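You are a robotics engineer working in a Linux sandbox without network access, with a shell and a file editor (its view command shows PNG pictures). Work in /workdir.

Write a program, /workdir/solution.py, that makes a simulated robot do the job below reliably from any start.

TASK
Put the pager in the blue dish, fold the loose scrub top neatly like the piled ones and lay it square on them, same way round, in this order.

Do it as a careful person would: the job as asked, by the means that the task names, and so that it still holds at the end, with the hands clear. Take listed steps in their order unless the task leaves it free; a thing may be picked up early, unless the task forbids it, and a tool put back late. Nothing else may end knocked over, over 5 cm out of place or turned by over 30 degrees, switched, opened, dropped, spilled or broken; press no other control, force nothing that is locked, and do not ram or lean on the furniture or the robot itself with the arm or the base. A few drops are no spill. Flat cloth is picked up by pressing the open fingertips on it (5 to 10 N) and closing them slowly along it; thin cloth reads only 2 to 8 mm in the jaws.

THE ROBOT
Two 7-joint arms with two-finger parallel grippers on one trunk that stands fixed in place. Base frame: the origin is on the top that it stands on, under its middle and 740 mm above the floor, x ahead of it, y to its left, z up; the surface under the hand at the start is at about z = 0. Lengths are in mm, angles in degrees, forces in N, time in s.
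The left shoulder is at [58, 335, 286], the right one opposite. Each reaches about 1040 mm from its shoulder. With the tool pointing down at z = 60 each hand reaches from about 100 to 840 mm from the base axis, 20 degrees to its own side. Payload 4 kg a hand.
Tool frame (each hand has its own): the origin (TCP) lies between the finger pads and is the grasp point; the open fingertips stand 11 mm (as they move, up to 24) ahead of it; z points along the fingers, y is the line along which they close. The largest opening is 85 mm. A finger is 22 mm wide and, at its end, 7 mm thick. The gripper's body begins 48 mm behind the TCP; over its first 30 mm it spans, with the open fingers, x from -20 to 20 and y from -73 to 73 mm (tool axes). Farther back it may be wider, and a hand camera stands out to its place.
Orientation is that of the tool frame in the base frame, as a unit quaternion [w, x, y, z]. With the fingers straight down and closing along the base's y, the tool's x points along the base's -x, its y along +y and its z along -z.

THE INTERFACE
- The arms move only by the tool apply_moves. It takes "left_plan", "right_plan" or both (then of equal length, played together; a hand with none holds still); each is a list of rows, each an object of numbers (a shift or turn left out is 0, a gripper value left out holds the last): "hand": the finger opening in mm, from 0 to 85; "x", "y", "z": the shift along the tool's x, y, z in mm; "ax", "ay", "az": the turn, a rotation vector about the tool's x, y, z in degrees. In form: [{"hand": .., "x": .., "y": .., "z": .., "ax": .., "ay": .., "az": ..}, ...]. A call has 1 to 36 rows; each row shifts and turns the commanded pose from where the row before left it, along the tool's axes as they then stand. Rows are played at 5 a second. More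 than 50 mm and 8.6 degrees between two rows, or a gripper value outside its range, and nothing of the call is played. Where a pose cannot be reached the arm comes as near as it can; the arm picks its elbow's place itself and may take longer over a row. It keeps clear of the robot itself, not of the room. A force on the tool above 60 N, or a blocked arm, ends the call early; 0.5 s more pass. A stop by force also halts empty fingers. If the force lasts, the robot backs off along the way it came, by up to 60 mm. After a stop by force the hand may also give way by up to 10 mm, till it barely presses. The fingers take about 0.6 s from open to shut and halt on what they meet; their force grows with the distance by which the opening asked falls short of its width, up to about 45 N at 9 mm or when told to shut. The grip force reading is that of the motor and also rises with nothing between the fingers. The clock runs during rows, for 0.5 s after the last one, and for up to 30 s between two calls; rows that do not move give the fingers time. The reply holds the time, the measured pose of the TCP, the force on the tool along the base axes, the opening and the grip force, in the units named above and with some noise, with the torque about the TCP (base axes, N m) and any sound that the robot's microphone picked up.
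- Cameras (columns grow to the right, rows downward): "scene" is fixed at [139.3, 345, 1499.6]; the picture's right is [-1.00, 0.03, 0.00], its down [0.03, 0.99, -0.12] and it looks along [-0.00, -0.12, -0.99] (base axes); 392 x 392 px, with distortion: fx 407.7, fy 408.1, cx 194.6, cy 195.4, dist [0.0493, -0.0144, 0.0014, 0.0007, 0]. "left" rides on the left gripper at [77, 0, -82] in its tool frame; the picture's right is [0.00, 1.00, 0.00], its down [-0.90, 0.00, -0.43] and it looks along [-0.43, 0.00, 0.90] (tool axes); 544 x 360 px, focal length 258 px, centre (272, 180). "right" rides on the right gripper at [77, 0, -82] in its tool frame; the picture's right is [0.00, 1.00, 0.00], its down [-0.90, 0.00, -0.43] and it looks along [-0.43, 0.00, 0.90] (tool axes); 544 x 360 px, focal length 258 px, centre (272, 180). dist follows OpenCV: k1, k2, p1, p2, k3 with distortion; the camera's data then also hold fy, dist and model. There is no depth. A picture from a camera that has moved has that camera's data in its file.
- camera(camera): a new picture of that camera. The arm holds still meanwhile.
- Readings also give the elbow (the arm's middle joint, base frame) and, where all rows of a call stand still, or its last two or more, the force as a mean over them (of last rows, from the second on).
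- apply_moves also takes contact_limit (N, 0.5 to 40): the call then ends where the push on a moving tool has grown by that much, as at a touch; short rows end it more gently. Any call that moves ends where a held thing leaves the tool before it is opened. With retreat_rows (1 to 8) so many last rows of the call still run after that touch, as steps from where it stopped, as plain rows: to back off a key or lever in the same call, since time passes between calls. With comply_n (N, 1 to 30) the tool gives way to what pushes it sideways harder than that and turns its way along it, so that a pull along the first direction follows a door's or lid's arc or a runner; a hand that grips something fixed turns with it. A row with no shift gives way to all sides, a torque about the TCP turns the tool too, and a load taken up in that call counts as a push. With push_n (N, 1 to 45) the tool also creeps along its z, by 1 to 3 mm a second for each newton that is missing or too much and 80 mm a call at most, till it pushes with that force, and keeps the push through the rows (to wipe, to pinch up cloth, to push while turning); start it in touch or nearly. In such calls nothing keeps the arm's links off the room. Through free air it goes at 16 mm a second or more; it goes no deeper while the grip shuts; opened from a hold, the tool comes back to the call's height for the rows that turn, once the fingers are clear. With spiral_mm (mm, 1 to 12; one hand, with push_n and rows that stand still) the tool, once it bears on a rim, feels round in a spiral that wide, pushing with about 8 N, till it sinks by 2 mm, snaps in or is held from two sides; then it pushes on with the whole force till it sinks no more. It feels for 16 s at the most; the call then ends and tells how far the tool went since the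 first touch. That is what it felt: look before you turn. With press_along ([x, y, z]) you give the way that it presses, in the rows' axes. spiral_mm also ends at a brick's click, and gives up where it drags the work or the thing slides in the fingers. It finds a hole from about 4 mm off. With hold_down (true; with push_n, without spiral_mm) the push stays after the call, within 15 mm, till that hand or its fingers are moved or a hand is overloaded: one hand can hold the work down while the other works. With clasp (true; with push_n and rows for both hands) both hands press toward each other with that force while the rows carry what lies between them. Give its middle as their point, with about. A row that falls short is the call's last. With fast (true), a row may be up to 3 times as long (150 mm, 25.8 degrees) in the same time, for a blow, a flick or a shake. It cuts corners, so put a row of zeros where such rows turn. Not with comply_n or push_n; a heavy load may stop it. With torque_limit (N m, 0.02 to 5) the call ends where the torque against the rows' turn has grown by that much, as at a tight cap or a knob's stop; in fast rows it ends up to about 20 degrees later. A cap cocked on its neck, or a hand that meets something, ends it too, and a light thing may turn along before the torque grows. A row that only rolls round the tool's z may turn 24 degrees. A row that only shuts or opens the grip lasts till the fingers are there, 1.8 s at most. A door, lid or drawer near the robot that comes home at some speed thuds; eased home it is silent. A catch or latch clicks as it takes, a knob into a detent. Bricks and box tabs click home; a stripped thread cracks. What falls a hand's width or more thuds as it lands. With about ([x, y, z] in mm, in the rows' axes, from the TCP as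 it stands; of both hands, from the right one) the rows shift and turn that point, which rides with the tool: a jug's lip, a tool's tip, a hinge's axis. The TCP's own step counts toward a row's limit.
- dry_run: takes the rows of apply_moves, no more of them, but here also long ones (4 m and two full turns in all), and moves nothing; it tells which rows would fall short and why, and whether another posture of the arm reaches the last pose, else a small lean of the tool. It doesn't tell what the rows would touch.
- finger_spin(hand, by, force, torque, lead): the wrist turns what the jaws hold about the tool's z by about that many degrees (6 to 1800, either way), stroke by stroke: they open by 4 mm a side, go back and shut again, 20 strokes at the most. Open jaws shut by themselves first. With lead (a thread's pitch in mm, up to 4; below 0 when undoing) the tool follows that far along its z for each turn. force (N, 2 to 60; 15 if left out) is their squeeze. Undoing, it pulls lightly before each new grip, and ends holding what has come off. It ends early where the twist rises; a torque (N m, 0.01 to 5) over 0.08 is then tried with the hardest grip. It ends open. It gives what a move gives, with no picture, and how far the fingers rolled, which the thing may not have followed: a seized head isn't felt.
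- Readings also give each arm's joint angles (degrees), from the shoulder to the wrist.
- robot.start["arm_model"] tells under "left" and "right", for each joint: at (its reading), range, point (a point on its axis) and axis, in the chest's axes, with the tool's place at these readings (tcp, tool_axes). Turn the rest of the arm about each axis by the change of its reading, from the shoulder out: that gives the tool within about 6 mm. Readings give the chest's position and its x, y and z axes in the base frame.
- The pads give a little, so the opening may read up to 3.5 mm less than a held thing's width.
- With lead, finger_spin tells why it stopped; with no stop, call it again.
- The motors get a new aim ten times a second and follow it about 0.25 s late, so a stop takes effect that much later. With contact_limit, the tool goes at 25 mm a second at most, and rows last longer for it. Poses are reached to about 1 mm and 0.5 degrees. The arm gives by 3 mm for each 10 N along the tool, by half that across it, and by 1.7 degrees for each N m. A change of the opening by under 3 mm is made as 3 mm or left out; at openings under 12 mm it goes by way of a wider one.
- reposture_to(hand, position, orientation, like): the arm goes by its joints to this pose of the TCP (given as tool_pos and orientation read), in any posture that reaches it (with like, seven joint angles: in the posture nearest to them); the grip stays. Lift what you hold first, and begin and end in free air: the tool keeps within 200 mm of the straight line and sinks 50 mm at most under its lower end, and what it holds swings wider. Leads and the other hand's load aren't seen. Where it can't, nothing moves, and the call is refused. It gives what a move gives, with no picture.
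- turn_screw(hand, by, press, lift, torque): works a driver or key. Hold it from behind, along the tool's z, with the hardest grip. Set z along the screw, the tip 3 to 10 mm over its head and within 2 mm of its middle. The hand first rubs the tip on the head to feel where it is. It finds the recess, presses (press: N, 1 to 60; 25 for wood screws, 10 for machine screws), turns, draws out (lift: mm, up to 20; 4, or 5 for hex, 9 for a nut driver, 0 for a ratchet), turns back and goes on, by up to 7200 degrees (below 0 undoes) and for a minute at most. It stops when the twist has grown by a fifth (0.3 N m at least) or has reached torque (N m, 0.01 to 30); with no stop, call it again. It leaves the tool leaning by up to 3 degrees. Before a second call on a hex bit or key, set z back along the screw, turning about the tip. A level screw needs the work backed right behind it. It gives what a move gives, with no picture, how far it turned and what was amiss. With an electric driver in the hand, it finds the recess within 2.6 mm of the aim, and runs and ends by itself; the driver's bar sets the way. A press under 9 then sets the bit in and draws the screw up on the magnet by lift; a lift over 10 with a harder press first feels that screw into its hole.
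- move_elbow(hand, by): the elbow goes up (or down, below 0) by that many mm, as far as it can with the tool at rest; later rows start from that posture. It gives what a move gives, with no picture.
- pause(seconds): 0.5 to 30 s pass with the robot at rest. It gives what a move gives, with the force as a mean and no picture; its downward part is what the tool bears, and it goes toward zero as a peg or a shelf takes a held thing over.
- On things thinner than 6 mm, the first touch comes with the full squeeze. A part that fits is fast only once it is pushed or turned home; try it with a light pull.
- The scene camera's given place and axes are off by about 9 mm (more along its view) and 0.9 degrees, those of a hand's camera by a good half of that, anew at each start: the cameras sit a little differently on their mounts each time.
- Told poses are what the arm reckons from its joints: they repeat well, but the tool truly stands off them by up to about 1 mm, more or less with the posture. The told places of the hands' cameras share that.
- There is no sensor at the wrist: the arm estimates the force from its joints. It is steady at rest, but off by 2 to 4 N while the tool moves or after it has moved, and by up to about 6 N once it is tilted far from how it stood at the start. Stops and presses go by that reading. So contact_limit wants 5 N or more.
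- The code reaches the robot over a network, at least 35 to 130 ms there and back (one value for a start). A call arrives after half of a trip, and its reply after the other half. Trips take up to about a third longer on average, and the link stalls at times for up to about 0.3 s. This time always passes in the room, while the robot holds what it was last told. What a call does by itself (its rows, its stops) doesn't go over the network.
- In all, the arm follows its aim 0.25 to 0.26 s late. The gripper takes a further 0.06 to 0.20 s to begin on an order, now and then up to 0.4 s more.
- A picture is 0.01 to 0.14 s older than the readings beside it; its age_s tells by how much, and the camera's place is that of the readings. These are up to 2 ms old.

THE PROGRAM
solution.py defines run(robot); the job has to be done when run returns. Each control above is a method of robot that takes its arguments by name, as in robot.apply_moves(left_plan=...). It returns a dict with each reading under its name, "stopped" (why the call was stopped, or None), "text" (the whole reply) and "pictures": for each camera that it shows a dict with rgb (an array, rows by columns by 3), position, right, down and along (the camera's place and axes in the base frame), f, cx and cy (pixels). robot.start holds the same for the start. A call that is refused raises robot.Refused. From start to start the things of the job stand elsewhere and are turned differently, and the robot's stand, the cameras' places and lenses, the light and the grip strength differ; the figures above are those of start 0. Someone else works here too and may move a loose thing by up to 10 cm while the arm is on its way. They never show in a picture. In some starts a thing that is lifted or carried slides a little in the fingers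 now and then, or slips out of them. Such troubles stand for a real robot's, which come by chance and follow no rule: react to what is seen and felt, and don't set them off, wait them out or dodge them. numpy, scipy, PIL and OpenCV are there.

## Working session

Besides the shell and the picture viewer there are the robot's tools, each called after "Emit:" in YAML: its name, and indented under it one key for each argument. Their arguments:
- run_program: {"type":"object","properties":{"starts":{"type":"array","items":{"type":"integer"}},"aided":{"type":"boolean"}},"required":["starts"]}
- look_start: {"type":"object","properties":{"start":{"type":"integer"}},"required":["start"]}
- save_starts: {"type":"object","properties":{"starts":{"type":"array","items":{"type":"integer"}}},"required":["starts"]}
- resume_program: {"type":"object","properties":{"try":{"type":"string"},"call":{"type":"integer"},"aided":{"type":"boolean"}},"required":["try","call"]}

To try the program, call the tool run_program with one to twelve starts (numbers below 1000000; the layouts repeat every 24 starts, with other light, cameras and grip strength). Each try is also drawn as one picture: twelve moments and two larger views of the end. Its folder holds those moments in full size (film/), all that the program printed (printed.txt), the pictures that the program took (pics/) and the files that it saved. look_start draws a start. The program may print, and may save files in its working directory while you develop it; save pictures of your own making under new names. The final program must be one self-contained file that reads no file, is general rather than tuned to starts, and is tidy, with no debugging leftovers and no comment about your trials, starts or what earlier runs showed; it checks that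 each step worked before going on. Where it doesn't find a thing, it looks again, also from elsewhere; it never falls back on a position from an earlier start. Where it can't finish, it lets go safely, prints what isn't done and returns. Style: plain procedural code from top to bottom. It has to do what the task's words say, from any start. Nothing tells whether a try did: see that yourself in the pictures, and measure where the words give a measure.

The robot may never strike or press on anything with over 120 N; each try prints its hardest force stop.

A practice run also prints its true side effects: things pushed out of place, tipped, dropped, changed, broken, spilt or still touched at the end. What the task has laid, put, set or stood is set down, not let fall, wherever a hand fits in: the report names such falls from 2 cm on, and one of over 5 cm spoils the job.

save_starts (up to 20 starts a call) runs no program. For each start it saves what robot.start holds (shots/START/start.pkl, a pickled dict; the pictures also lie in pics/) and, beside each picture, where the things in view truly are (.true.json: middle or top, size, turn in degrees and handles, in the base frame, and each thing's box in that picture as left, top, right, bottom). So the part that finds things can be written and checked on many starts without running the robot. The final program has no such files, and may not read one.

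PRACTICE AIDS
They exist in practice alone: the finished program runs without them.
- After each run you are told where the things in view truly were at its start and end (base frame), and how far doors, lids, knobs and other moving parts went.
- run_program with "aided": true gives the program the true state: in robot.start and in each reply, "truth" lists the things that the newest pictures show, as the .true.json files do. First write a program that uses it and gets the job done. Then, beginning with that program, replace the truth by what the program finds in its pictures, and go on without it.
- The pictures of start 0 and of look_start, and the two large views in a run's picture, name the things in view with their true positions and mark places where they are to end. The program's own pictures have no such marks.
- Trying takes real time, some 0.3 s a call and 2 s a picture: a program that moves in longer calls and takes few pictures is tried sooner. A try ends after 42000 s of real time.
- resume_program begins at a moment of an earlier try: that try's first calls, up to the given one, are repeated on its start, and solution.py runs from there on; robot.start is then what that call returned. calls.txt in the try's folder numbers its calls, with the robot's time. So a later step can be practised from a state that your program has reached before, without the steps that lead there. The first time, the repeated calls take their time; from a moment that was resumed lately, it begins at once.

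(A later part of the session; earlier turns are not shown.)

```bash
cd /workdir && cat src/c_vision.py
```

```text
# ---------------------------------------------------------------- pictures

def project(picture, points):
    """Pixels of base points; those behind the camera fall outside the picture."""
    ray = points - picture["position"]
    depth = np.maximum(ray @ picture["along"], 1e-3)
    return np.stack([picture["cx"] + picture["f"] * (ray @ picture["right"]) / depth,
                     picture["cy"] + picture["f"] * (ray @ picture["down"]) / depth], -1)


def sample(pictures, name, xy, z):
    """The named map's values at places on the plane at height z; nan where no picture shows them."""
    points, values = np.concatenate([xy, np.full(xy.shape[:-1] + (1,), float(z))], -1), []
    for picture in pictures:
        pixels = np.clip(project(picture, points), -10, 5000).astype(np.float32)
        values.append(cv2.remap(picture[name], pixels[..., 0], pixels[..., 1], cv2.INTER_LINEAR, borderValue=np.nan))
    return np.fmax.reduce(values)


def finger_edges(side, opening):
    """Points on four edges of an open fingertip, in the tool frame, clockwise for the right one."""
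    inner, outer, tip = side * opening / 2, side * (opening / 2 + 7.3), 11.0
    edges = [((11, outer, tip - 11), (11, outer, tip - 2)),
             ((11, outer - side, tip), (11, inner + 1.5 * side, tip)),
             ((9, inner, tip), (-8, inner, tip)),
             ((-10.5, inner, tip - 3), (-10.5, inner, tip - 22))]
    return np.array([np.linspace(a, b, 8) for a, b in edges])


def corrected(picture, error):
    """The picture with its camera shifted along its own axes and rolled."""
    right, down, along = picture["right"], picture["down"], picture["along"]
    return dict(picture, position=picture["position"] + error[0] * right + error[1] * down + error[2] * along,
                right=right + error[3] * down, down=down - error[3] * right)


def mount_error(picture, pose, opening):
    """The correction that puts the open fingertips where the picture has them; None if unclear."""
    light = np.log(cv2.GaussianBlur(picture["rgb"].astype(np.float32).mean(2), (0, 0), 0.8) + 10)
    error = np.zeros(4)
    for search in (np.arange(-36, 36.1, 1.0), np.arange(-4, 4.1, 0.2)):
        shifts = np.stack(np.meshgrid(search, search), -1).reshape(-1, 2)
        camera, rows, found = corrected(picture, error), [], []
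        for side in (-1, 1):
            points = pose[0] + finger_edges(side, opening) @ pose[1].T
            pixels = project(camera, points)
            along = pixels[:, -1:] - pixels[:, :1]
            across = 1.5 * side * along[..., ::-1] * [-1, 1] / np.linalg.norm(along, axis=2, keepdims=True)
            contrast = 0
            for sign in (1, -1):
                at = ((pixels + sign * across).reshape(-1, 2) + shifts[:, None]).astype(np.float32)
                contrast = contrast + sign * cv2.remap(light, at[..., 0], at[..., 1], cv2.INTER_LINEAR)
            score = np.sqrt(np.maximum(contrast.reshape(-1, 4, 8).mean(2), 0)).mean(1)
            if score.max() < 0.45:
                return None
            u, v = (pixels[2, 0] - [picture["cx"], picture["cy"]]) / picture["f"]
            depth = (points[2, 0] - camera["position"]) @ camera["along"]
            rows += [[-1 / depth, 0, u / depth, v], [0, -1 / depth, v / depth, -u]]
            found += list(shifts[score.argmax()] / picture["f"])
        error = error + np.linalg.solve(rows, found)
    return error


def prepare(picture, pose, opening, error):
    """The picture with its camera corrected, and maps of what it shows (nan where the fingers are)."""
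    picture = corrected(picture, error)
    rgb = cv2.GaussianBlur(picture["rgb"].astype(np.float32), (0, 0), 0.7) + 2
    plain = rgb[rgb.max(2) < 1.3 * rgb.min(2)]
    if len(plain) > 2000:
        light = plain.mean(1)
        white = np.median(plain[light >= np.percentile(light, 70)], 0)
    else:
        white = np.full(3, 2 * np.median(rgb))
    rgb = rgb / white
    red, green, blue = rgb[..., 0], rgb[..., 1], rgb[..., 2]
    cloth = np.minimum(((green - red) / (green + red) - 0.12) * 8, (1.17 - blue / green) * 5)
    cloth = np.where(rgb.max(2) < 0.09, -1, cloth)
    dish = np.minimum(blue / red - 1.9, (blue / green - 1.45) * 2)
    lime = np.where(green > red, np.clip((green - blue) / (green + blue) * 10 - 0.3, 0, 1), 0) * (cloth < 0)
    tips = project(picture, pose[0] + np.array([[13, -opening / 2, 26 - opening / 6],
                                                [-11, -opening / 2, 26 - opening / 6],
                                                [-11, opening / 2, 26 - opening / 6]]) @ pose[1].T)
    rows, columns = np.mgrid[:rgb.shape[0], :rgb.shape[1]]
    aside = abs(columns - tips[1:, 0].mean()) - (tips[2, 0] - tips[1, 0]) / 2
    below = rows - tips[0, 1] + 1
    hidden = (below > 0) & (aside > -6) & ((aside < 38 + 1.3 * below) | (below > 80)) | (below > 115)
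    maps = {"cloth": np.clip(cloth, -1, 1), "dish": np.clip(dish, -1, 1), "light": rgb.mean(2), "lime": lime}
    for name, image in maps.items():
        picture[name] = np.where(hidden, np.nan, image).astype(np.float32)
    return picture


def plan_view(pictures, name, middle, reach, z, step):
    """A map of the named kind on the plane at height z, and the place of each of its cells."""
    span = np.arange(-reach, reach, step)
    cells = np.asarray(middle) + np.stack(np.meshgrid(span, span, indexing="ij"), -1)
    return sample(pictures, name, cells, z), cells


def patches(pictures, name, middle, reach, z, step=2.0, close=6.0):
    """Connected patches of the named kind, holes filled, largest first."""
    values, cells = plan_view(pictures, name, middle, reach, z, step)
    kernel = np.ones((2 * round(close / step / 2) + 1,) * 2, np.uint8)
    mask = cv2.morphologyEx((values > 0).astype(np.uint8), cv2.MORPH_CLOSE, kernel)
    unseen, found = cv2.dilate(np.isnan(values).astype(np.uint8), np.ones((5, 5), np.uint8)), []
    for contour in cv2.findContours(mask, cv2.RETR_EXTERNAL, cv2.CHAIN_APPROX_NONE)[0]:
        area = cv2.contourArea(contour) * step ** 2
        if area > 500:
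            border = cells[contour[:, 0, 1], contour[:, 0, 0]]
            centre, size, angle = cv2.minAreaRect(border.astype(np.float32))
            found.append({"frame": (np.array(centre), angle if size[0] > size[1] else angle + 90),
                          "size": np.array([max(size), min(size)]) + step, "area": area, "border": border,
                          "whole": unseen[contour[:, 0, 1], contour[:, 0, 0]].mean() < 0.12})
    return sorted(found, key=lambda patch: -patch["area"])


def stations(lines, spacing=6.0):
    """Points along counter-clockwise outlines, with their outward normals."""
    points, normals = [], []
    for line in lines:
        for a, b in zip(np.array(line[:-1], float), np.array(line[1:], float)):
            count = max(1, round(norm(b - a) / spacing))
            points += [a + (b - a) * (k + 0.5) / count for k in range(count)]
            normals += [unit(azimuth(b - a) - 90)] * count
    return np.array(points), np.array(normals)


def edge_gaps(pictures, name, points, normals, z, reach):
    """How far along each normal the nearest outer edge lies, and which points are in view."""
    steps = np.arange(-reach - 4, reach + 4.1, 1.0)
    values = sample(pictures, name, points[:, None] + steps[:, None] * normals[:, None], z)
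    leaves = (values[:, :-7] > 0) & (values[:, 3:-4] > 0) & (values[:, 4:-3] <= 0) & (values[:, 7:] <= 0)
    at = steps[3:-4] + 0.5
    nearest = np.where(leaves, abs(at), np.inf).argmin(1)
    return np.where(leaves.any(1), at[nearest], np.nan), np.isfinite(values[:, len(steps) // 2])


def align(pictures, name, lines, frame, z, reach=40, slack=4.0):
    """Moves a frame till its outlines lie on the picture's edges. Also gives the share that does."""
    local, local_normals = stations(lines)
    for scale in np.geomspace(reach, slack, 8):
        points, normals = to_base(frame, local), local_normals @ axes_of(frame)
        gaps, _ = edge_gaps(pictures, name, points, normals, z, min(reach, round(2 * scale)))
        pivot, seen = points.mean(0), np.isfinite(gaps)
        arms = points - pivot
        rows = np.column_stack([normals, (arms[:, 0] * normals[:, 1] - arms[:, 1] * normals[:, 0]) / 100])[seen]
        weighted = rows / (1 + (gaps[seen, None] / scale * 2) ** 2)
        move = np.linalg.solve(weighted.T @ rows + 0.3 * np.eye(3), weighted.T @ gaps[seen])
        turn = np.degrees(move[2] / 100)
        frame = (to_base((pivot + move[:2], turn), frame[0] - pivot), frame[1] + turn)
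    gaps, in_view = edge_gaps(pictures, name, to_base(frame, local), local_normals @ axes_of(frame), z, reach)
    return frame, (abs(gaps) < slack).sum() / max(in_view.sum(), 0.4 * len(local))


def edge_point(pictures, frame, point, facing, length=50, z=8, reach=45):
    """The cloth's edge near a point of a frame, facing that way, in the frame; None if unseen."""
    points = point + np.arange(-length / 2, length / 2 + 1, 4.0)[:, None] * unit(facing + 90)
    normals = np.tile(unit(facing + frame[1]), (len(points), 1))
    gaps, _ = edge_gaps(pictures, "cloth", to_base(frame, points), normals, z, reach)
    return point + np.nanmedian(gaps) * unit(facing) if np.isfinite(gaps).mean() > 0.4 else None


def lettering(pictures, middle, reach, z):
    """Middle and direction of the white lettering on the cloth, or None."""
    values, cells = plan_view(pictures, "cloth", middle, reach, z, 1.5)
    light, _ = plan_view(pictures, "light", middle, reach, z, 1.5)
    cloth = (values > 0).astype(np.uint8)
    if not cloth.any():
        return None
    inside = cv2.erode(cv2.morphologyEx(cloth, cv2.MORPH_CLOSE, np.ones((21, 21), np.uint8)), np.ones((7, 7), np.uint8))
    letters = ((inside > 0) & (values < 0.6) & (light > 1.22 * np.median(light[cloth > 0]))).astype(np.uint8)
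    count, labels = cv2.connectedComponents(cv2.dilate(letters, np.ones((7, 7), np.uint8)))
    best = None
    for label in range(1, count):
        points = cells[(labels == label) & (letters > 0)]
        if len(points) > 60:
            spread, directions = np.linalg.eigh(np.cov(points.T))
            if 18 < np.sqrt(spread[1]) < 40 and np.sqrt(spread[0]) < 9 and (best is None or len(points) > best[0]):
                best = len(points), points.mean(0), azimuth(directions[:, 1])
    return best and best[1:]




# ---------------------------------------------------------------- finding the things

def find_table_edge(pictures):
    """The table's far edge as a frame whose x points off the table, or None."""
    points, slopes = [], []
    for picture in pictures:
        light, cells = plan_view([picture], "light", (450, 0), 800, 0, 4.0)
        things = np.fmax(*[sample([picture], name, cells, 0) for name in ("cloth", "dish")]) > 0
        slope = np.stack(np.gradient(np.log(light + 0.1)), -1)
        keep = (np.linalg.norm(slope, axis=2) > 0.02) & (cv2.dilate(things.astype(np.uint8), np.ones((9, 9))) == 0)
        points.append(cells[keep])
        slopes.append(np.clip(slope[keep], -0.2, 0.2))
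    points, slopes = np.concatenate(points), np.concatenate(slopes)
    best, bell = (0, 0, 0), np.exp(-(np.arange(-6, 7) / 3) ** 2)
    for angles in (np.arange(-80, 80.1, 1.0), np.arange(-1, 1.01, 0.2)):
        for angle in best[1] + angles:
            drops = np.histogram(points @ unit(angle), np.arange(199, 1000, 2), weights=-slopes @ unit(angle))[0]
            drops = np.convolve(drops, bell, "same")
            best = max(best, (drops.max(), angle, 200 + 2 * drops.argmax()))
    return (best[2] * unit(best[1]), best[1]) if best[0] > 12 else None


def find_pager(pictures, middle, reach, z=PAGER_HEIGHT):
    """The pager's frame, by matching a drawing of its face, or None."""
    best, angles = (0, np.asarray(middle), 0), np.arange(0, 360, 15.0)
    for step in (2.0, 1.0):
        span = np.arange(-46, 46.1, step)
        grid = np.stack(np.meshgrid(span, span, indexing="ij"), -1)
        light, cells = plan_view(pictures, "light", best[1], reach + 46, z, step)
        lime = np.nan_to_num(sample(pictures, "lime", cells, z))
        coloured = np.fmax(*[sample(pictures, name, cells, z) for name in ("cloth", "dish")]) > 0
        light = np.where(coloured | np.isnan(light), 0.7, np.minimum(light, 0.9)).astype(np.float32)
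        half, best = len(span) // 2, (0, *best[1:])
        for angle in best[2] + angles:
            x, y = np.moveaxis(to_local((0, angle), grid), -1, 0)
            display = (abs(x) < 30) & (abs(y - 7) < 10)
            keys = (abs(x) < 26) & (abs(wrap(x, 19)) < 6) & (abs(y + 13) < 4)
            body = (abs(x) < PAGER_SIZE[0] / 2) & (abs(y) < PAGER_SIZE[1] / 2) & ~display & ~keys
            score = 0
            for seen, drawn in ((light, ~body), (lime, display)):
                drawn = cv2.GaussianBlur(drawn.astype(np.float32), (0, 0), 2 / step)
                spread = np.sqrt(abs(cv2.blur(seen ** 2, x.shape) - cv2.blur(seen, x.shape) ** 2)) + 0.02
                match = cv2.filter2D(seen, -1, (drawn - drawn.mean()) / drawn.std() / drawn.size) / spread
                score = score + match[half:-half, half:-half] / 2
            row, column = np.unravel_index(score.argmax(), score.shape)
            if score[row, column] > best[0]:
                best = score[row, column], cells[row + half, column + half], angle
        reach, angles = 8, np.arange(-12, 12.1, 1.5)
    state['score']=best[0] #DBG
    return best[1:] if best[0] > 0.48 else None


def find_dish(pictures, middle, reach):
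    """The blue dish's frame, or None."""
    for picture in pictures:
        for patch in patches([picture], "dish", middle, reach, DISH_HEIGHT / 2):
            if patch["whole"] and np.all(abs(patch["size"] - 8 - DISH_SIZE) < 22):
                return patch["frame"]
    return None


def find_pile(pictures, middle, reach, z):
    """The frame of the pile's top piece, x toward its collar, or None."""
    for picture in pictures:
        for patch in patches([picture], "cloth", middle, reach, z, 4.0):
            if patch["whole"] and np.all(abs(patch["size"] - PILE_SIZE) < 50):
                centre, angle = patch["frame"]
                fits = [align([picture], "cloth", [PILE_OUTLINE], (centre, angle + turn), z, 24) for turn in (0, 180)]
                frame, share = max(fits, key=lambda fit: fit[1])
                if share > 0.45:
                    return frame
    return None


def find_outline(pictures, name, outline, guess, z, reach=40):
    """The frame near a guessed one in which an outline lies on the picture's edges, or None."""
    frame, share = align(pictures, name, [outline], guess, z, reach)
    dbg('  outline', name, 'moved', to_local(guess, frame[0]), round(frame[1] - guess[1], 1), 'share', round(share, 2)) #DBG
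    return frame if share > 0.55 else None


def find_loose_top(pictures, middle, reach):
    """The loose top's frame, from its lettering and the shoulder on that side, or None."""
    for picture in pictures:
        for patch in patches([picture], "cloth", middle, reach, 6, 4.0):
            found = patch["size"][0] > 450 and lettering([picture], patch["frame"][0], 220, 8)
            for turn in (-90, 90) if found else ():
                guess = (to_base((found[0], found[1] + turn), np.negative(LETTERING)), found[1] + turn)
                frame, share = align([picture], "cloth", [neck_outline(-340, -60)], guess, 4, 30)
                if share > 0.7:
                    return frame
    return None


def find_hem_corner(pictures, top):
    """The hem's corner that lay under the flat sleeve, as a frame with the cloth between its axes."""
    near = to_base(top, (-145, -375))
    borders = [patch["border"] for patch in patches(pictures, "cloth", near, 160, 2) if patch["area"] > 3000]
    borders = [border for border in borders if np.median(to_local(state["room"], border)[:, 1]) > 0]
    if not borders:
        return None
    tip = borders[0][np.argmax(borders[0] @ unit(top[1] - 70))]
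    return find_outline(pictures, "cloth", [(0, 90), (0, 0), (90, 0)], (tip, top[1] + 65), 2, 25)


def find_strip_end(pictures, body, half_widths):
    """The hem's two corners, near the robot and far from it, in the body's frame; None if unseen."""
    corners = []
    for side, half in zip((1, -1), half_widths):
        edge = edge_point(pictures, body, (HEM + 60, side * half), side * 90)
        if edge is None:
            return None
        hem = edge_point(pictures, body, (HEM, edge[1] - side * 25), 180, 30)
        corners.append(np.array([HEM if hem is None else hem[0], edge[1]]))
    return corners


def find_shoulders(pictures, packet):
    """The folded top's shoulder edges and its sides beside them, left and right; None if unseen."""
    sides = [edge_point(pictures, packet, (-35, side * SHOULDER_WIDTH / 2), side * 90, 24, 10, 35) for side in (1, -1)]
    ends = [edge_point(pictures, packet, (0, side * 108), 0, 16, 3, 30) for side in (1, -1)]
    if any(edge is None for edge in sides + ends):
        return None
    return np.array([[end[0], side[1]] for end, side in zip(ends, sides)])


def find_packet(pictures, guess):
    """The folded top's frame (origin between its shoulders) and its length from there; None if unseen."""
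    for patch in patches(pictures, "cloth", guess[0], 300, 12, 1.5):
        if patch["whole"] and np.all(abs(patch["size"] - PILE_SIZE) < 70):
            frame = (patch["frame"][0], guess[1] + wrap(patch["frame"][1] - guess[1], 180))
            edges = [edge_point(pictures, frame, (x, side * patch["size"][1] / 2), side * 90, 60, 12)
                     for x in (-120, 90) for side in (1, -1)]
            if all(edge is not None for edge in edges):
                back, front = to_base(frame, (edges[0] + edges[1]) / 2), to_base(frame, (edges[2] + edges[3]) / 2)
                frame = (front, azimuth(front - back))
                outline = to_local(frame, patch["border"])[:, 0]
                shoulders = find_shoulders(pictures, (to_base(frame, (outline.max() - 22, 0)), frame[1]))
                dbg('  packet L', round(outline.max() - np.percentile(outline, 8)), 'W', round(edges[0][1] - edges[1][1]), round(edges[2][1] - edges[3][1]), shoulders) #DBG
                if shoulders is not None:
                    front = outline.max() - 22 + shoulders[:, 0].mean()
                    return (to_base(frame, (front, 0)), frame[1]), front - np.percentile(outline, 8)
    return None
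```

```bash
cd /workdir && cat src/d_steps.py
```

```text
# ---------------------------------------------------------------- looking

def look(hand):
    """A prepared picture from a hand's camera; the first ones also tell how it sits on its mount."""
    picture = state["robot"].camera(camera=hand)["pictures"][hand]
    dbg_look(hand, picture) #DBG
    pose, opening, errors = pose_of(hand), reading(hand, "width"), state["mount errors"][hand]
    if opening > 80 and len(errors) < 5:
        error = mount_error(picture, pose, opening)
        if error is not None:
            errors.append(error)
            dbg('  mount', hand, error * [1, 1, 1, 57.3]) #DBG
    return prepare(picture, pose, opening, np.median(errors, 0) if errors else np.zeros(4))


def viewpoint(hand, xy, z, heading):
    """An aim at height z that shows xy; where the hand has to lean, it stays back."""
    lean, inward = 6 * unit(heading) * (z > 350), -unit(outward(hand, xy))
    for back in range(0, 400, 20):
        target = aim(hand, xy + back * inward, z, heading, lean)
        if z * np.tan(np.radians((lean - target[4:]) @ inward)) < back + 40:
            break
    return target


def hover(spots):
    """Brings the open hands to {hand: (xy, z, heading)}, unless they are there."""
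    targets = {hand: viewpoint(hand, *spot) for hand, spot in spots.items()}
    if any(norm(target - aim_now(hand)) > 6 or reading(hand, "width") < 80 for hand, target in targets.items()):
        move({hand: [target] for hand, target in targets.items()}, opening=85)
    for hand, target in targets.items():
        if norm(target - aim_now(hand)) > 40 or abs(reading(hand, "joint angles")[2]) > 60:
            untwist(hand, target)


def seek(hand, name, spot, find):
    """Looks from (xy, z, heading) till find() sees the thing, from higher up and other sides if need be."""
    xy, z, heading = spot
    for higher, turn in ((0, 0), (100, -35), (min(300, 520 - z), 25)):
        hover({hand: (xy, z + higher, heading + turn)})
        found = find([look(hand)])
        if found is not None:
            return found
        dbg('  not seen:', name) #DBG
    raise Trouble(f"could not find {name}")


def easy_heading(hand, xy, heading):
    """This heading or its opposite: the one that winds the wrist less and keeps the camera off the robot."""
    out = outward(hand, xy)

    def trouble(angle):
        posts = (np.zeros(2), SHOULDER[HANDS[hand == "left"]][:2])
        return abs(angle - out) + 2 * max(0, 150 - min(norm(xy + 77 * unit(angle) - post) for post in posts))

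    return min((out + wrap(heading + turn - out) for turn in (0, 180)), key=trouble)


def room(x, y):
    return to_base(state["room"], (x, y))


def in_room(xy):
    return to_local(state["room"], xy)


def facing(angle):
    return state["room"][1] + angle


def set_room(edge, pile):
    """The room's frame, from the table's edge and the pile."""
    side = to_local(edge, to_base(pile, PILE_OUTLINE))[:, 1].max() + 8
    state["room"], state["pile"] = (to_base(edge, (0, side)), edge[1]), pile


# ---------------------------------------------------------------- the steps

def survey():
    """Finds the table's edge, the pile, the loose top, the dish and the pager."""
    finders = {"edge": find_table_edge,
               "pile": lambda pictures: find_pile(pictures, (450, 0), 850, 50),
               "top": lambda pictures: find_loose_top(pictures, (450, 0), 850),
               "dish": lambda pictures: find_dish(pictures, (450, 0), 850),
               "pager": lambda pictures: find_pager(pictures[-1:], (350, -200), 550)
               or find_pager(pictures[-2:-1], (350, 200), 550)}
    found = dict.fromkeys(finders)
    for spots in (((380, 300), (380, -300)), ((450, 50), (680, -470)), ((250, 600), (300, -100))):
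        move({hand: [aim(hand, spot, 490, 0, (12, 0))] for hand, spot in zip(HANDS, spots)}, opening=85)
        pictures = [look(hand) for hand in HANDS]
        found = {name: found[name] or find(pictures) for name, find in finders.items()}
        if all(found.values()):
            state.update(found)
            set_room(found["edge"], found["pile"])
            dbg('survey', {k: (v[0].round().tolist(), round(v[1], 1)) for k, v in found.items()}) #DBG
            return
    raise Trouble("could not find the " + " or the ".join(name for name in found if not found[name]))


def locate_pager(hand, near):
    """The pager's frame as seen from right above it."""
    for _ in range(4):
        pager = seek(hand, "the pager", (near[0], 150, easy_heading(hand, near[0], near[1])),
                     lambda pictures: find_pager(pictures, near[0], 1.1 * reading(hand, "tool_pos")[2]))
        dbg('  pager', pager[0], round(pager[1]), round(state['score'], 2)) #DBG
        if norm(pager[0] - pose_of(hand)[0][:2]) < 25 and pose_of(hand)[0][2] < 200:
            break
        near = pager
    return pager


def pick_pager(hand, pager):
    """Grips the pager across its width, with the fingertips just clear of what it lies on."""
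    heading = easy_heading(hand, pager[0], pager[1])
    move({hand: [aim(hand, pager[0], z, heading, level=True) for z in (90, 50)]}, opening=70)
    move({hand: [aim(hand, pager[0], 22, heading, level=True)]}, 10, contact_limit=8)
    if state["reply"]["stopped"]:
        rise([hand], 5)
    set_opening([hand], 37)
    if abs(reading(hand, "width") - PAGER_SIZE[1]) > 6:
        raise Trouble("the fingers missed the pager")
    return pose_of(hand)[0][2]


def bring_pager(hand, grip_height):
    """Carries the pager low over the table and sets it down in the dish, wherever that now is."""
    start, dish, z = aim_now(hand), state["dish"], grip_height + 45
    heading = easy_heading(hand, dish[0], dish[1] + 90)
    ys = in_room(start[:2])[1], in_room(dish[0])[1]
    way = [shifted(start, z=45)]
    if abs(ys[1] - ys[0]) > 250:
        way += [aim(hand, room(-150, y), z, turn) for y, turn in zip(np.linspace(*ys, 5)[[1, 3]], (start[3], heading))]
    move({hand: way + [aim(hand, dish[0], z, heading)]}, 35)
    seen = find_outline([look(hand)], "dish", rectangle(DISH_SIZE), dish, DISH_HEIGHT - 2)
    for higher in (130, 260):
        if seen is None:
            move({hand: [aim(hand, dish[0], z + higher, heading)]})
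            seen = find_dish([look(hand)], dish[0], 300)
    if seen is None:
        raise Trouble("could not find the dish")
    state["dish"], heading = seen, heading + wrap(seen[1] + 90 - heading, 180)
    move({hand: [aim(hand, seen[0], height, heading, level=True) for height in (z, z - 12)]})
    for limit in (6, 8):
        move({hand: [aim(hand, seen[0], 22, heading, level=True)]}, 10, contact_limit=limit)
        if aim_now(hand)[2] < grip_height + 9:
            break
    if reading(hand, "width") < PAGER_SIZE[1] - 6:
        raise Trouble("the pager slipped out of the fingers")
    dbg_status('set down') #DBG
    set_opening([hand], 62)
    rise([hand], 60)


def put_pager_in_dish():
    upright = np.zeros((1, 2))
    hand = min(HANDS, key=lambda hand: sum(strain(hand, xyz(state[name][0], 25), upright)[0]
                                           for name in ("pager", "dish")))
    other = HANDS[hand == "left"]
    hover({other: (SHOULDER[other][:2] + (330, 150 if other == "left" else -150), 350, 0)})
    pager = state["pager"]
    for _ in range(7):
        pager = locate_pager(hand, pager)
        if norm(pager[0] - state["dish"][0]) < 200:
            state["dish"] = seek(hand, "the dish", (state["dish"][0], 220, aim_now(hand)[3]),
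                                 lambda pictures: find_dish(pictures, state["dish"][0], 300))
            corners = to_local(state["dish"], to_base(pager, rectangle(PAGER_SIZE)))
            dbg('  in dish', abs(corners).max(0)) #DBG
            if np.all(abs(corners) < np.array(DISH_SIZE) / 2):
                return
        try:
            bring_pager(hand, pick_pager(hand, pager))
        except Trouble as trouble:
            print(f"Taking the pager anew: {trouble}.")
            let_go()
        now = aim_now(hand)
        pager = (now[:2], now[3])
    raise Trouble("the pager would not stay in the fingers")


def over_pile(turn=-90):
    return state["pile"][0], 440, state["pile"][1] + turn


def locate_pile(turn=-90):
    pile = seek("right", "the pile", over_pile(turn),
                lambda pictures: find_pile(pictures, state["pile"][0], 420, state.get("pile height", 60) - 10))
    dbg('pile', pile[0], round(pile[1], 1)) #DBG
    return pile


def measure_pile():
    """Finds the pile's place and, by a light touch, its height; then leaves room for the hem."""
    set_room(state["edge"], locate_pile())
    xy, heading = state["pile"][0], aim_now("right")[3]
    move({"right": [aim("right", xy, 150, heading, level=True)]})
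    move({"right": [aim("right", xy, 20, heading, level=True)]}, 10, contact_limit=7)
    state["pile height"] = aim_now("right")[2] - tip_height(aim_now("right"), 85)
    dbg_status('pile height %.1f' % state["pile height"]) #DBG
    rise(["right"], 150)
    gap = in_room(to_base(state["dish"], rectangle(DISH_SIZE)))[:, 1].min()
    state["hem y"] = float(np.clip(gap + HEM - COLLAR_TIP, *HEM_CLEARANCE))
    dbg('gap', round(gap), 'hem y', state["hem y"]) #DBG


def locate_shoulder():
    """The loose top's frame as seen from right above its flat shoulder."""
    top = state["top"]
    for _ in range(4):
        hover({"left": (to_base(top, (-55, -230)), 150, top[1] - 28)})
        seen = find_outline([look("left")], "cloth", neck_outline(-330, -60), top, 3, 30)
        if seen is not None and norm(to_local(top, to_base(seen, (-55, -230))) - (-55, -230)) < 20:
            return seen
        middle = to_base(top, (-150, -50))
        top = seen or seek("left", "the loose top", (middle, 480, top[1]),
                           lambda pictures: find_loose_top(pictures, middle, 600))
    raise Trouble("could not find the loose top's shoulder")


def spread_top():
    """Lifts the top by a shoulder and the hem's corner on that side, and lays it out face up."""
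    top = locate_shoulder()
    pinch({"left": (to_base(top, (shoulder_x(232) - 6.5, -232)), top[1] - 28)})
    carry({"left": [(to_base(top, (-70, -120)), 220, top[1] + 20)]})
    corner = seek("right", "the hem's corner", (to_base(top, (-145, -365)), 170, top[1] + 150),
                  lambda pictures: find_hem_corner(pictures, top))
    dbg('corner', corner[0], round(corner[1])) #DBG
    pinch({"right": (to_base(corner, (23, 23)), corner[1] + 90)}, height=-1)
    hem = state["hem y"] + 25
    neck = hem + 580
    left = [(-160, neck - 180, 330, 45), (-180, neck - 60, 500, 70), (-200, neck, 630, 70), (-310, neck, 600, 70),
            (-430, neck, 480, 70), (-285, neck, 340, 70), (15, neck, 40, 70)]
    right = [(-200, hem + 60, 250, 130), (-190, hem + 25, 500, 100), (-200, hem, 630, 90), (-310, hem, 600, 90),
             (-430, hem, 480, 90), (-285, hem, 340, 90), (10, hem, 40, 90)]
    carry({hand: [(room(x, y), z, facing(turn)) for x, y, z, turn in way] for hand, way in zip(HANDS, (left, right))})
    release(facing(0), [(5, 0, 0), (7, 15, 0)], opening=40)
    state["body"] = (room(-197, neck + 60), facing(90))


def look_at_top(right, left, find_hem):
    """Looks at both ends of the top as it lies along the table.

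    Gives the picture of the neck, the neck's frame and what find_hem() sees in the body's frame.
    """
    body = state["body"]
    spots = {"left": (to_base(body, (-60, -30)), 280, body[1]), "right": (to_base(body, (HEM + 60, -30)), 280, body[1])}
    hover(spots)

    def find_neck(pictures):
        neck = find_outline(pictures, "cloth", neck_outline(right, left), body, 4)
        return neck and (pictures, neck)

    pictures, neck = seek("left", "the collar", spots["left"], find_neck)
    state["body"] = (neck[0], facing(90))
    dbg('neck', neck[0], round(neck[1] - facing(90), 1)) #DBG
    return pictures, neck, seek("right", "the hem", spots["right"], find_hem)


def hem_near(pictures, y):
    """The hem's edge at y of the body's frame; its usual place if it touches the pile."""
    hem = edge_point(pictures, state["body"], (HEM, y), 180, z=3)
    return np.array([HEM, y]) if hem is None and in_room(to_base(state["body"], (HEM, y)))[1] < 25 else hem


def turn_over():
    """Lifts the top by its far fold line and lays it face down toward the robot, that side folded in."""
    _, neck, hem = look_at_top(-150, 150, lambda pictures: hem_near(pictures, -164))
    spots = to_base(neck, (shoulder_x(155) - 18, -155)), to_base(state["body"], hem + (22, 0))
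    dbg('hem', hem, 'spots', spots) #DBG
    pinch({hand: (spot, facing(90)) for hand, spot in zip(HANDS, spots)})
    right = state["hem y"] + 25
    left = right + 606
    way = [(-70, 100), (-100, 540), (50, 520), (50, 400), (-150, 300), (NEAR_FOLD_X + 70, 110), (NEAR_FOLD_X, 33)]
    carry({hand: [(room(x, y), z, facing(90)) for x, z in way] for hand, y in zip(HANDS, (left, right))})
    release(facing(180), [(20, 0, 0), (22, 15, 0)])
    state["body"] = (room(NEAR_FOLD_X + 135, left + 35), facing(90))


def fold_far_side():
    """Folds the far side in by its sleeve and the hem's corner."""
    pictures, neck, (near, far) = look_at_top(-250, 60, lambda pictures: find_strip_end(pictures, state["body"], (125, 255)))
    body = state["body"]
    reach = min(-in_room(neck[0])[0] - 20, 300)
    sleeve = edge_point(pictures, body, (shoulder_x(reach - 15), 15 - reach), 0, 20, 3)
    fold = edge_point(pictures, body, (-100, 138), 90)
    if sleeve is None or fold is None:
        raise Trouble("the top does not lie flat")
    half = np.clip(SHOULDER_WIDTH - fold[1] + 4, 134, 148)
    spots = {"left": np.array([sleeve[0] - 36, -reach]), "right": far + (22, 22)}
    travels = {"left": 2 * (reach - half - 27), "right": 2 * (near[1] - far[1] - 22 - HEM_WIDTH - 22)}
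    dbg('near', near, 'far', far, 'fold', fold, 'sleeve', sleeve, 'reach', reach, 'travels', travels) #DBG
    pinch({hand: (to_base(body, spot), body[1]) for hand, spot in spots.items()}, height=0)
    ways = {}
    for hand, spot in spots.items():
        radius = (travels[hand] - 18) / 2
        arc = [(18 + radius * (1 - c), 29 + 0.9 * radius * s) for c, s in map(unit, range(30, 180, 30))]
        ways[hand] = [(to_base(body, spot + (0, y)), z, body[1]) for y, z in arc + [(travels[hand], 36)]]
    carry(ways, 25)
    release(facing(180), [(31, 0, 0), (33, 15, 0)])


def look_at_strip():
    """The hem's corners of the top folded lengthwise and the middle of its chest, after a check of its width."""
    halves = (SHOULDER_WIDTH / 2,) * 2
    pictures, _, corners = look_at_top(-110, 110, lambda pictures: find_strip_end(pictures, state["body"], halves))
    sides = [edge_point(pictures, state["body"], (-150, side * halves[0]), side * 90, 160) for side in (1, -1)]
    dbg('strip', corners, sides, [edge_point(pictures, state["body"], (x, -141), -90, 8) for x in (-40, -70, -100, -130)]) #DBG
    if any(side is None for side in sides) or corners[0][1] - corners[1][1] > HEM_WIDTH + 45:
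        raise Trouble("the sides did not stay folded")
    return corners, (sides[0] + sides[1]) / 2


def press_and_slide(ways, z, push):
    """Presses the open fingertips lightly on the cloth at height z and slides it along {hand: [(xy, heading), ...]}."""
    paths = {}
    for hand, way in ways.items():
        aims = [aim(hand, xy, z + 19, heading, level=True) for xy, heading in way]
        paths[hand] = [shifted(target, -19 * orientation(target[3], target[4:])[:2, 2], tip_height(target, 60) - 19)
                       for target in aims]
    move({hand: [shifted(path[0], z=75)] for hand, path in paths.items()}, opening=60)
    move({hand: [shifted(path[0], z=10), path[0]] for hand, path in paths.items()}, 25)
    play({hand: path[:1] * 3 + path for hand, path in paths.items()}, push_n=push)
    dbg_status('slid') #DBG
    rise(ways)


def fold_across():
    """Draws the strip toward the pile by its hem, and folds the hem over to the shoulders."""
    (near, far), chest = look_at_strip()
    body = state["body"]
    spots = {"left": to_base(body, far + (15, 6)), "right": to_base(body, near + (15, -6))}
    middle = (spots["left"] + spots["right"]) / 2
    hem = (middle, azimuth(to_base(body, chest) - middle))
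    hover({hand: (spot, 200, hem[1] - 90) for hand, spot in spots.items()})
    pinch({hand: (spot, hem[1] - 90) for hand, spot in spots.items()}, 42, 3, hem[1], 4)
    dbg_peek() #DBG

    def ways(frame, way):
        """Along (x, z, slope of the cloth at the fingers); a slanting hem keeps its slant."""
        grips = {hand: to_local(hem, spot) for hand, spot in spots.items()}
        return {hand: [(to_base(frame, (x - inset * unit(slope)[0], 0.99 * y)), 24 + z - inset * unit(slope)[1],
                        frame[1] - 90) for x, z, slope in way] for hand, (inset, y) in grips.items()}

    carry(ways(hem, [(27, 80, 130), (57, 200, 110), (-23, 260, 130), (-133, 260, 140), (22, 280, 90), (110, 265, 60)]))
    guess = (to_base(hem, (402 - COLLAR_TIP, 0)), hem[1])
    pictures = [look(hand) for hand in HANDS]
    neck = ((find_outline(pictures, "cloth", neck_outline(-125, 125), guess, 4) or guess)[0], hem[1])
    sides = [edge_point(pictures, neck, (-110, side * SHOULDER_WIDTH / 2), side * 90, 100) for side in (1, -1)]
    chest = to_base(neck, (-110, 0) if any(side is None for side in sides) else (sides[0] + sides[1]) / 2)
    chest = (chest, azimuth(chest - hem[0]))
    dbg('mid-arc', neck[0], sides, 'axis', hem[1], chest[1]) #DBG
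    carry(ways(chest, [(-105, 190, 45), (-48, 90, 25), (-20, 36, 10), (0, 18, 0)]))
    release(chest[1], [(0, -3, 0), (55, -3, 0), (57, 15, 0)])
    state["packet"] = (to_base(chest, (110 + COLLAR_TIP - PILE_SIZE[0] / 2, 0)), chest[1])
    dbg_packet() #DBG


def turn_packet():
    """Slides the folded top round so that both hands reach its collar."""
    (start, angle), end = state["packet"], (room(-275, 238), facing(24))
    frames = [(start + (end[0] - start) * share, angle + (end[1] - angle) * share) for share in np.linspace(0, 1, 11)]
    press_and_slide({"left": [(to_base(frame, (85, 0)), frame[1]) for frame in frames],
                     "right": [(to_base(frame, (-130, 0)), frame[1]) for frame in frames]}, 17, 4)
    state["packet"] = (end[0], end[1] + 12)


def lay_on_pile():
    """Takes the folded top by its shoulders and lays it on the pile, which turns it face up."""
    guess = state["packet"]
    spot = (guess[0], 440, guess[1] - 90)
    hover({"left": spot, "right": over_pile(90)})
    views = [locate_pile(turn) for turn in (90, -90)]
    pile = ((views[0][0] + views[1][0]) / 2, views[0][1] + wrap(views[1][1] - views[0][1]) / 2)
    packet, length = seek("left", "the folded top", spot, lambda pictures: find_packet(pictures, guess))
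    hover({hand: (to_base(packet, (-35, y)), 140, packet[1] - 90) for hand, y in zip(HANDS, (150, -55))})
    shoulders = find_shoulders([look(hand) for hand in HANDS], packet)
    dbg('packet', packet, 'length', length, 'near', shoulders) #DBG
    if shoulders is None:
        raise Trouble("could not find the folded top's shoulders")
    packet, half = (to_base(packet, shoulders.mean(0)), packet[1]), (shoulders[0, 1] - shoulders[1, 1]) / 2 - 42
    ys, opening, creep = {"left": half, "right": -half}, 85, 36
    hem = 2 * length - 640
    inside = float(np.clip(hem + 35 - opening, 5, 30))
    dbg('inside', inside) #DBG
    pinch({hand: (to_base(packet, (-inside - opening / 2, y)), packet[1] - 90) for hand, y in ys.items()},
          opening, -2, packet[1] + 180, 10, creep, inside + 8)
    dbg_peek() #DBG
    hang = length - inside - opening

    def ways(frame, way):
        return {hand: [(to_base(frame, (x, y)), 24 + z, frame[1] - 90) for x, z in way] for hand, y in ys.items()}

    held = (to_base(packet, (-inside - opening / 2 - creep, 0)), packet[1])
    carry(ways(held, [(-10, 60), (-50, 190), (-110, 310), (-130, 400)]))
    fold = (to_base(pile, (3 - length / 2, 0)), pile[1] + 180)
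    between = ((to_base(held, (-130, 0)) + fold[0]) / 2, held[1] + wrap(fold[1] - held[1]) / 2)
    carry(ways(between, [(0, 430)]))
    height = state["pile height"]
    carry(ways(fold, [(x, z + height) for x, z in ((30, hang + 70), (30, hang + 25), (20, hang - 10), (-25, hang - 55),
                                                  (-120, hang - 130), (70 - hang, 90), (-hang, 25))]), 30)
    dbg_peek() #DBG
    release(pile[1], [(40, 0, 12), (80 + inside, -6, 24), (115 + inside, -14, 24)])
    state["pile"] = pile


def check_result():
    """Looks whether the top lies square on the pile, lettering up."""
    pile, z = state["pile"], state["pile height"]

    def find(pictures):
        words = lettering(pictures, pile[0], 200, z + 22)
        return words and (*words, patches(pictures, "cloth", pile[0], 400, z + 12)[0]["border"])

    hover({"left": (room(-200, 400), 300, facing(0)), "right": over_pile()})
    middle, angle, border = seek("right", "the lettering", over_pile(), find)
    shift = to_local(pile, middle) - LETTERING - (PILE_SIZE[0] / 2 - COLLAR_TIP, 0)
    overhang = abs(to_local(pile, border)).max(0) - np.array(PILE_SIZE) / 2
    dbg('lettering', shift, wrap(angle - pile[1] - 90, 180), 'overhang', overhang) #DBG
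    dbg_extra() #DBG
    if max(*abs(shift), *overhang) > 30 or abs(wrap(angle - pile[1] - 90, 180)) > 12:
        raise Trouble("the top does not lie square on the pile")


def let_go():
    """Lowers what the hands hold till it rests, opens them and lifts them clear."""
    holding = [hand for hand in HANDS if 0.3 < reading(hand, "width") < PAGER_SIZE[1] + 6]
    if holding:
        move({hand: [shifted(aim_now(hand), z=min(0, 26 - aim_now(hand)[2]))] for hand in holding}, contact_limit=8)
    low = [hand for hand in HANDS if aim_now(hand)[2] < 200]
    if low or holding:
        set_opening(set(low + holding), 62)
        rise(set(low + holding), 100)


STEPS = [("finding the things", survey), ("putting the pager in the dish", put_pager_in_dish),
         ("measuring the pile", measure_pile), ("spreading the top", spread_top),
         ("turning it over", turn_over), ("folding its far side", fold_far_side),
         ("folding it across", fold_across), ("turning the packet", turn_packet),
         ("laying it on the pile", lay_on_pile), ("checking that it lies square", check_result)]


def run(robot):
    state.update({"robot": robot, "reply": robot.start, "mount errors": {hand: [] for hand in HANDS}})
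    first = dbg_begin(robot) #DBG
    for index, (_, step) in enumerate(STEPS):
        if dbg_step(index, first): continue #DBG
        try:
            step()
        except (Trouble, robot.Refused) as trouble:
            print(f"Stopped: {trouble}. Not done: {', '.join(name for name, _ in STEPS[index:])}.")
            try:
                let_go()
            except (Trouble, robot.Refused) as trouble:
                print(f"Could not clear the hands: {trouble}.")
            return
    print("The pager is in the dish and the folded top lies on the pile.")
```

```bash
cd /workdir && cat src/z_debug.py; cat dev/build.sh; cat dev/exp.sh; cat dev/mock.py; cat dev/lanes.py; ls dev; ls runs | tail -30
```

```text
# dev only
import os, pickle, time
np.set_printoptions(precision=1, suppress=True, linewidth=200)
RESUME = None  #RESUME
STOP = 99
D = {"t0": time.time(), "n": 0, "truth": None}
def fmt(a):
    if isinstance(a, (float, np.floating)): return '%.4g' % a
    if isinstance(a, dict): return '{' + ', '.join(f'{k}: {fmt(v)}' for k, v in a.items()) + '}'
    if isinstance(a, (list, tuple)): return '(' + ' '.join(map(fmt, a)) + ')'
    return str(a)
def dbg(*a):
    with open('log.txt', 'a') as f: print(*map(fmt, a), file=f)
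def dbg_status(tag):
    r = state["reply"]
    dbg(' ', tag, 't=%.0f/%.0f' % (r['time_s'], time.time() - D['t0']), r['stopped'] and 'STOP' or '', *[f"|{h[0]} {[round(v) for v in r[h+'_tool_pos']]} w{r[h+'_width']} F{[round(v) for v in r[h+'_contact_force']]} j3={round(r[h+'_joint angles'][2])}" for h in HANDS])
def dbg_call(paths, first, options):
    if state["reply"]["stopped"]: dbg('   STOPPED', state["reply"]["stopped"][:90])
    for h, p in paths.items():
        t = p[min(len(p), first + 36) - 1]; pos, R = pose_of(h)
        e = norm(pos - t[:3]); a = np.degrees(Rotation.from_matrix(R.T @ orientation(t[3], t[4:])).magnitude())
        if (e > 6.5 or a > 2.5) and not options: dbg('   SHORT', h, round(e, 1), round(a, 1), t.round(), reading(h, 'joint angles'))
def dbg_truth():
    for t in D["truth"] or []:
        if t['name'] == 'teal scrub top' and t['centre'] != D.get('last'):
            f = lambda a: [int(v) for v in a]; c = t['own_corners']; D['last'] = t['centre']
            dbg('   TRUE H-', f(c[0]), 'H+', f(c[1]), 'T+', f(c[2]), 'T-', f(c[3]), 'neck', f(t['neck']), 'top', t['top_z'])
            if D['step'] >= 8:
                fr = state['packet'] if t['centre'][2] < 40 else state['pile']
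                if D['step'] == 9 or t['centre'][2] < 40: dbg('   CORNERS', [tuple(f(to_local(fr, q[:2]))) + (int(q[2]),) for q in t['corners']], 'neck', f(to_local(fr, t['neck'][:2])), 'H', [f(to_local(fr, q[:2])) for q in c[:2]], t['lies_open'])
def dbg_look(hand, picture):
    dbg_truth()
    pickle.dump((picture, pose_of(hand), reading(hand, 'width'), state["mount errors"][hand]), open('look%02d_%d_%s.pkl' % (D['n'], D['step'], hand[0]), 'wb')); D['n'] += 1
def dbg_peek():
    for hand in HANDS:
        p = state["robot"].camera(camera=hand)["pictures"][hand]; dbg_truth()
        cv2.imwrite('peek%02d_%d_%s.png' % (D['n'], D['step'], hand[0]), p['rgb'][:, :, ::-1]); D['n'] += 1
class Spy:
    def __init__(s, robot): s.robot = robot; s.Refused = robot.Refused; s.calls = 0
    def __getattr__(s, name):
        def call(**k):
            s.calls += 1; r = getattr(s.robot, name)(**k)
            if name == 'camera': D["truth"] = r.get('truth')
            return r
        return call
def dbg_begin(robot):
    state["robot"] = Spy(robot)
    if not RESUME or robot.start.get('time_s', 9) < 1: return 0
    state.update(pickle.load(open(f'/workdir/runs/{RESUME[0]}/state{RESUME[1]}.pk', 'rb')))
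    state["reply"] = robot.start if 'left_tool_pos' in robot.start else robot.pause(seconds=0.5)
    return RESUME[1]
def dbg_step(index, first):
    if index < first or index > STOP: return True
    D['step'] = index
    pickle.dump({k: v for k, v in state.items() if k not in ('robot', 'reply')}, open(f'state{index}.pk', 'wb'))
    dbg('==', index, STEPS[index][0], 'calls', state["robot"].calls, 't=%.0f/%.0f' % (state["reply"]['time_s'], time.time() - D['t0']))
def dbg_extra(): pass
def dbg_packet(): pass
#!/bin/bash
# build.sh [final | RUN STEP]
cd /workdir
if [ "$1" = final ]; then cat src/[a-y]_*.py | grep -v '#DBG' > solution.py
else cat src/[a-z]_*.py > solution.py
  [ -n "$1" ] && sed -i "s/^RESUME = None/RESUME = ('$1', $2)/" solution.py
fi
python3 -m py_compile solution.py && wc -l solution.py; python3 -m pyflakes solution.py 2>/dev/null
#!/bin/bash
# exp.sh file : sources + experiment file -> solution.py
cd /workdir; cat src/[a-z]_*.py "$1" > solution.py; python3 -m py_compile solution.py && echo built
exec(open('/workdir/dev/off.py').read())
os.makedirs('/tmp/mock',exist_ok=True); os.chdir('/tmp/mock')
B=len(sys.argv)>1 and sys.argv[1]=='B'
W=(np.array([230,-540.]) if B else np.zeros(2),44.6 if B else 0)
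def w(p): return to_base(W,p)
def wf(p,a): return (w(p),W[1]+a)
SC=dict(pile=wf((370,-320),184),dish=wf((390,640),150),pager=wf((170,-70),83),top=wf((513,298),0))
exec(os.environ.get('SC',''))
class Mock:
    class Refused(Exception): pass
    def __init__(s):
        s.p={'left':np.array([442,624,279.]),'right':np.array([375,23,295.])}; s.R={h:orientation(180,(0,0)) for h in HANDS}
        s.w={h:85.2 for h in HANDS}; s.t=0; s.rel={'left':140,'right':133}; s.start=s.reply(None); s.held=None
    def reply(s,stop):
        r={'time_s':s.t,'stopped':stop,'text':''}
        for h in HANDS:
            q=Rotation.from_matrix(s.R[h]).as_quat(); r.update({h+'_tool_pos':list(s.p[h]),h+'_orientation':[q[3],*q[:3]],h+'_width':s.w[h],h+'_contact_force':[0,0,0],h+'_joint angles':[0]*6+[s.rel[h]*(-1 if h=='left' else 1)]})
        return r
    def apply_moves(s,contact_limit=None,push_n=None,**plans):
        stop=None; assert len({len(v) for v in plans.values()})==1
        for k,rows in plans.items():
            h=k[:-5]; assert 1<=len(rows)<=36; worst=0; ml=0; mr=0
            for r in rows:
                d=np.array([r['x'],r['y'],r['z']]); a=np.array([r['ax'],r['ay'],r['az']]); assert norm(d)<=50 and norm(a)<=8.6
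                s.p[h]=s.p[h]+s.R[h]@d; s.R[h]=s.R[h]@Rotation.from_rotvec(a,degrees=True).as_matrix()
                if 'hand' in r:
                    assert 0<=r['hand']<=85; s.w[h]=max(r['hand'],4)
                    if r['hand']==37: s.w[h]=45; s.held=h
                    elif s.held==h: s.held=None; SC['pager']=(s.p[h][:2].copy(),azimuth(s.R[h][:,0]))
                ln=np.degrees(np.arccos(np.clip(-s.R[h][2,2],-1,1)))*unit(azimuth(s.R[h][:,2])); hd=-azimuth(orientation(0,ln).T@s.R[h][:,0])
                s.rel[h]+=wrap(hd-outward(h,s.p[h])-s.rel[h]); worst=max(worst,strain(h,s.p[h],ln[None])[0]); ml=max(ml,norm(ln)); mr=max(mr,abs(s.rel[h]))
                if contact_limit and D['step']==2 and s.p[h][2]<72: stop='contact'; break
            if worst>2500 or ml>30 or mr>140: print('      !',h,s.p[h].round(),'strain',round(worst**.5),'lean',round(ml),'rel',round(mr))
        s.t+=len(rows)*.2+.5; return s.reply(stop)
    def camera(s,camera):
        h=camera; A=s.R[h]@TC; pic=dict(position=s.p[h]+s.R[h]@[77,0,-82.],right=A[:,0],down=A[:,1],along=A[:,2],f=258.,cx=272.,cy=180.)
        v,u=np.mgrid[:360,:544]; ray=A[:,2]+((u-272)/258)[...,None]*A[:,0]+((v-180)/258)[...,None]*A[:,1]
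        def at(z): return pic['position'][:2]+ray[...,:2]*((z-pic['position'][2])/np.minimum(ray[...,2],-1e-3))[...,None]
        im=np.full((360,544,3),190,'u1'); im[to_local(W,at(0))[...,0]>598]=90
        def poly(fr,pts,z,c):
            m=np.zeros((1600,1600),'u1'); cv2.fillPoly(m,[np.round(np.array(pts)+800).astype('i4')],1)
            L=(to_local(fr,at(z))+800).astype('f4'); im[cv2.remap(m,L[...,0],L[...,1],cv2.INTER_NEAREST)>0]=c
        teal=(70,150,140); st=D['step']; b=state.get('body'); text=lambda fr,c,z:poly((to_base(fr,c),fr[1]),rectangle((12,100)),z,(240,240,240))
        if st<=3:
            poly(SC['top'],neck_outline(-364,120)+[(-300,200),(-380,-260),(-281,-290)],4,teal); text(SC['top'],LETTERING,6)
            if s.w['left']<10: poly((to_base(SC['top'],(-140,-380)),SC['top'][1]+65),[(0,0),(400,0),(0,220)],2,teal)
        if st==4: poly(b,neck_outline(-190,220)+[(-660,220),(-660,-200)],4,teal)
        if st==5: poly(b,neck_outline(-310,135)+[(-660,135),(-660,-250),(-263,-250),(-280,-310)],4,teal)
        if st==6:
            if s.w['left']<10: b=(to_base(b,(-268,6)),b[1])
            poly(b,neck_outline(-141,141)+[(-660,136),(-660,-136)],6,teal)
        if st==8: poly((to_base(state['packet'],(165,0)),state['packet'][1]),neck_outline(-141,141)+[(-352,138),(-352,-138)],12,teal)
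        poly(SC['dish'],rectangle(DISH_SIZE),20,(20,60,170)); poly(SC['pile'],PILE_OUTLINE,50,teal); text(SC['pile'],(-16,-72),60)
        if not s.held:
            poly(SC['pager'],rectangle(PAGER_SIZE),20,(30,30,30)); poly((to_base(SC['pager'],(0,7)),SC['pager'][1]),rectangle((60,20)),20,(175,195,150))
        pic['rgb']=im; return {'pictures':{h:pic}}
run(Mock())
exec(open('/workdir/dev/off.py').read())
def clearance(frame, size, points):
    beyond = abs(to_local(frame, points)) - np.array(size) / 2
    return np.linalg.norm(np.maximum(beyond, 0), axis=-1) + np.minimum(beyond.max(-1), 0)
def parts(lane, pile, dish, edge):
    return dict(pile=clearance(pile, PILE_SIZE, to_base(lane, [(x, 0) for x in range(0, 391, 39)] + [(390, y) for y in (40, 80, 120)])).min(),
      hand=clearance(dish, DISH_SIZE, to_base(lane, [(-45, 640), (0, 655)])).min(),
      collar=clearance(dish, DISH_SIZE, to_base(lane, [(60, 685), (135, 670), (210, 685), (340, 625)])).min(),
      edge=-to_local(edge, to_base(lane, (415, 550)))[0],
      base=min(to_local(lane, s[:2])[0] * -1 for s in SHOULDER.values() if -50 < to_local(lane, s[:2])[1] < 700))
for s in range(24):
    T=truth(s); B=s in (3,15,16,19); e=(456*unit(44.8),44.8) if B else (np.array([604,0.]),0); p=T.get('folded teal scrub top49') or T.get('folded teal scrub top29') or T.get('folded teal scrub top9')
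    if p is None: continue
    pile=(np.array(p['centre'][:2]),p['yaw']+90); d=T.get('blue dish')
    if d is None: d={3:dict(centre=[124,208],yaw=150),16:dict(centre=[76,154],yaw=146),19:dict(centre=[46,163],yaw=144)}.get(s)
    if d is None: continue
    dish=(np.array(d['centre'][:2]),d['yaw']+90); set_room(e,pile)
    best=None
    for a in range(-8,9):
      for x in range(130,190,5):
        for y in range(-600,0,4):
            if abs(y-(-520 if B else -120))>70: continue
            lane=(np.array([x,0])+y*unit(a+90),a); c=parts(lane,pile,dish,e)
            cost=4*max(0,44-c['pile'])**2+2*max(0,12-c['hand'])**2+0.1*max(0,-c['collar'])**2+max(0,22-c['edge'])**2+max(0,100-c['base'])**2*.5+4*a*a+.1*(x-167)**2
            if best is None or cost<best[0]: best=cost,lane,c
    gap=in_room(to_base(dish,rectangle(DISH_SIZE)))[:,1].min(); old=(room(-438,np.clip(gap-680,38,50)),0)
    print(s,'B' if B else 'A',round(best[0]),best[1][0].round(),best[1][1],{k:round(v) for k,v in best[2].items()},'' if B else ('old',old[0].round().tolist(),[round(v) for v in parts(old,pile,dish,e).values()]))
__pycache__
a0.png
b0.png
both.sh
build.sh
c0.png
counter
endstat.py
endview.py
exp.sh
exp_cross1.py
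exp_cross2.py
exp_cross3.py
exp_folds1.py
exp_roll.py
exp_route3.py
exp_s2.py
exp_spread1.py
exp_tent1.py
exp_tent2.py
exp_transfer1.py
fk.py
grid.py
lanes.py
last.sh
lib.py
m0.png
m1.png
mock.py
mont.py
off.py
packview.py
planB.py
src_A_only_1430
stage.py
t.png
t1.png
t2.png
t3.png
t_cal.py
t_find.py
tile.py
vars.sh
x_hem.py
x_hem2.py
x_rel1.py
x_rel2.py
x_rel3.py
031_start54
032_start54
033_start54
034_start54
035_start54
036_start54
037_start54
038_start100
038_start101
038_start51
038_start63
038_start64
038_start67
038_start97
038_start98
039_start82
039_start92
040_start92
041_start92
042_start92
043_start92
044_start92
045_start105
045_start107
045_start24
045_start51
045_start63
045_start64
045_start67
045_start72
```

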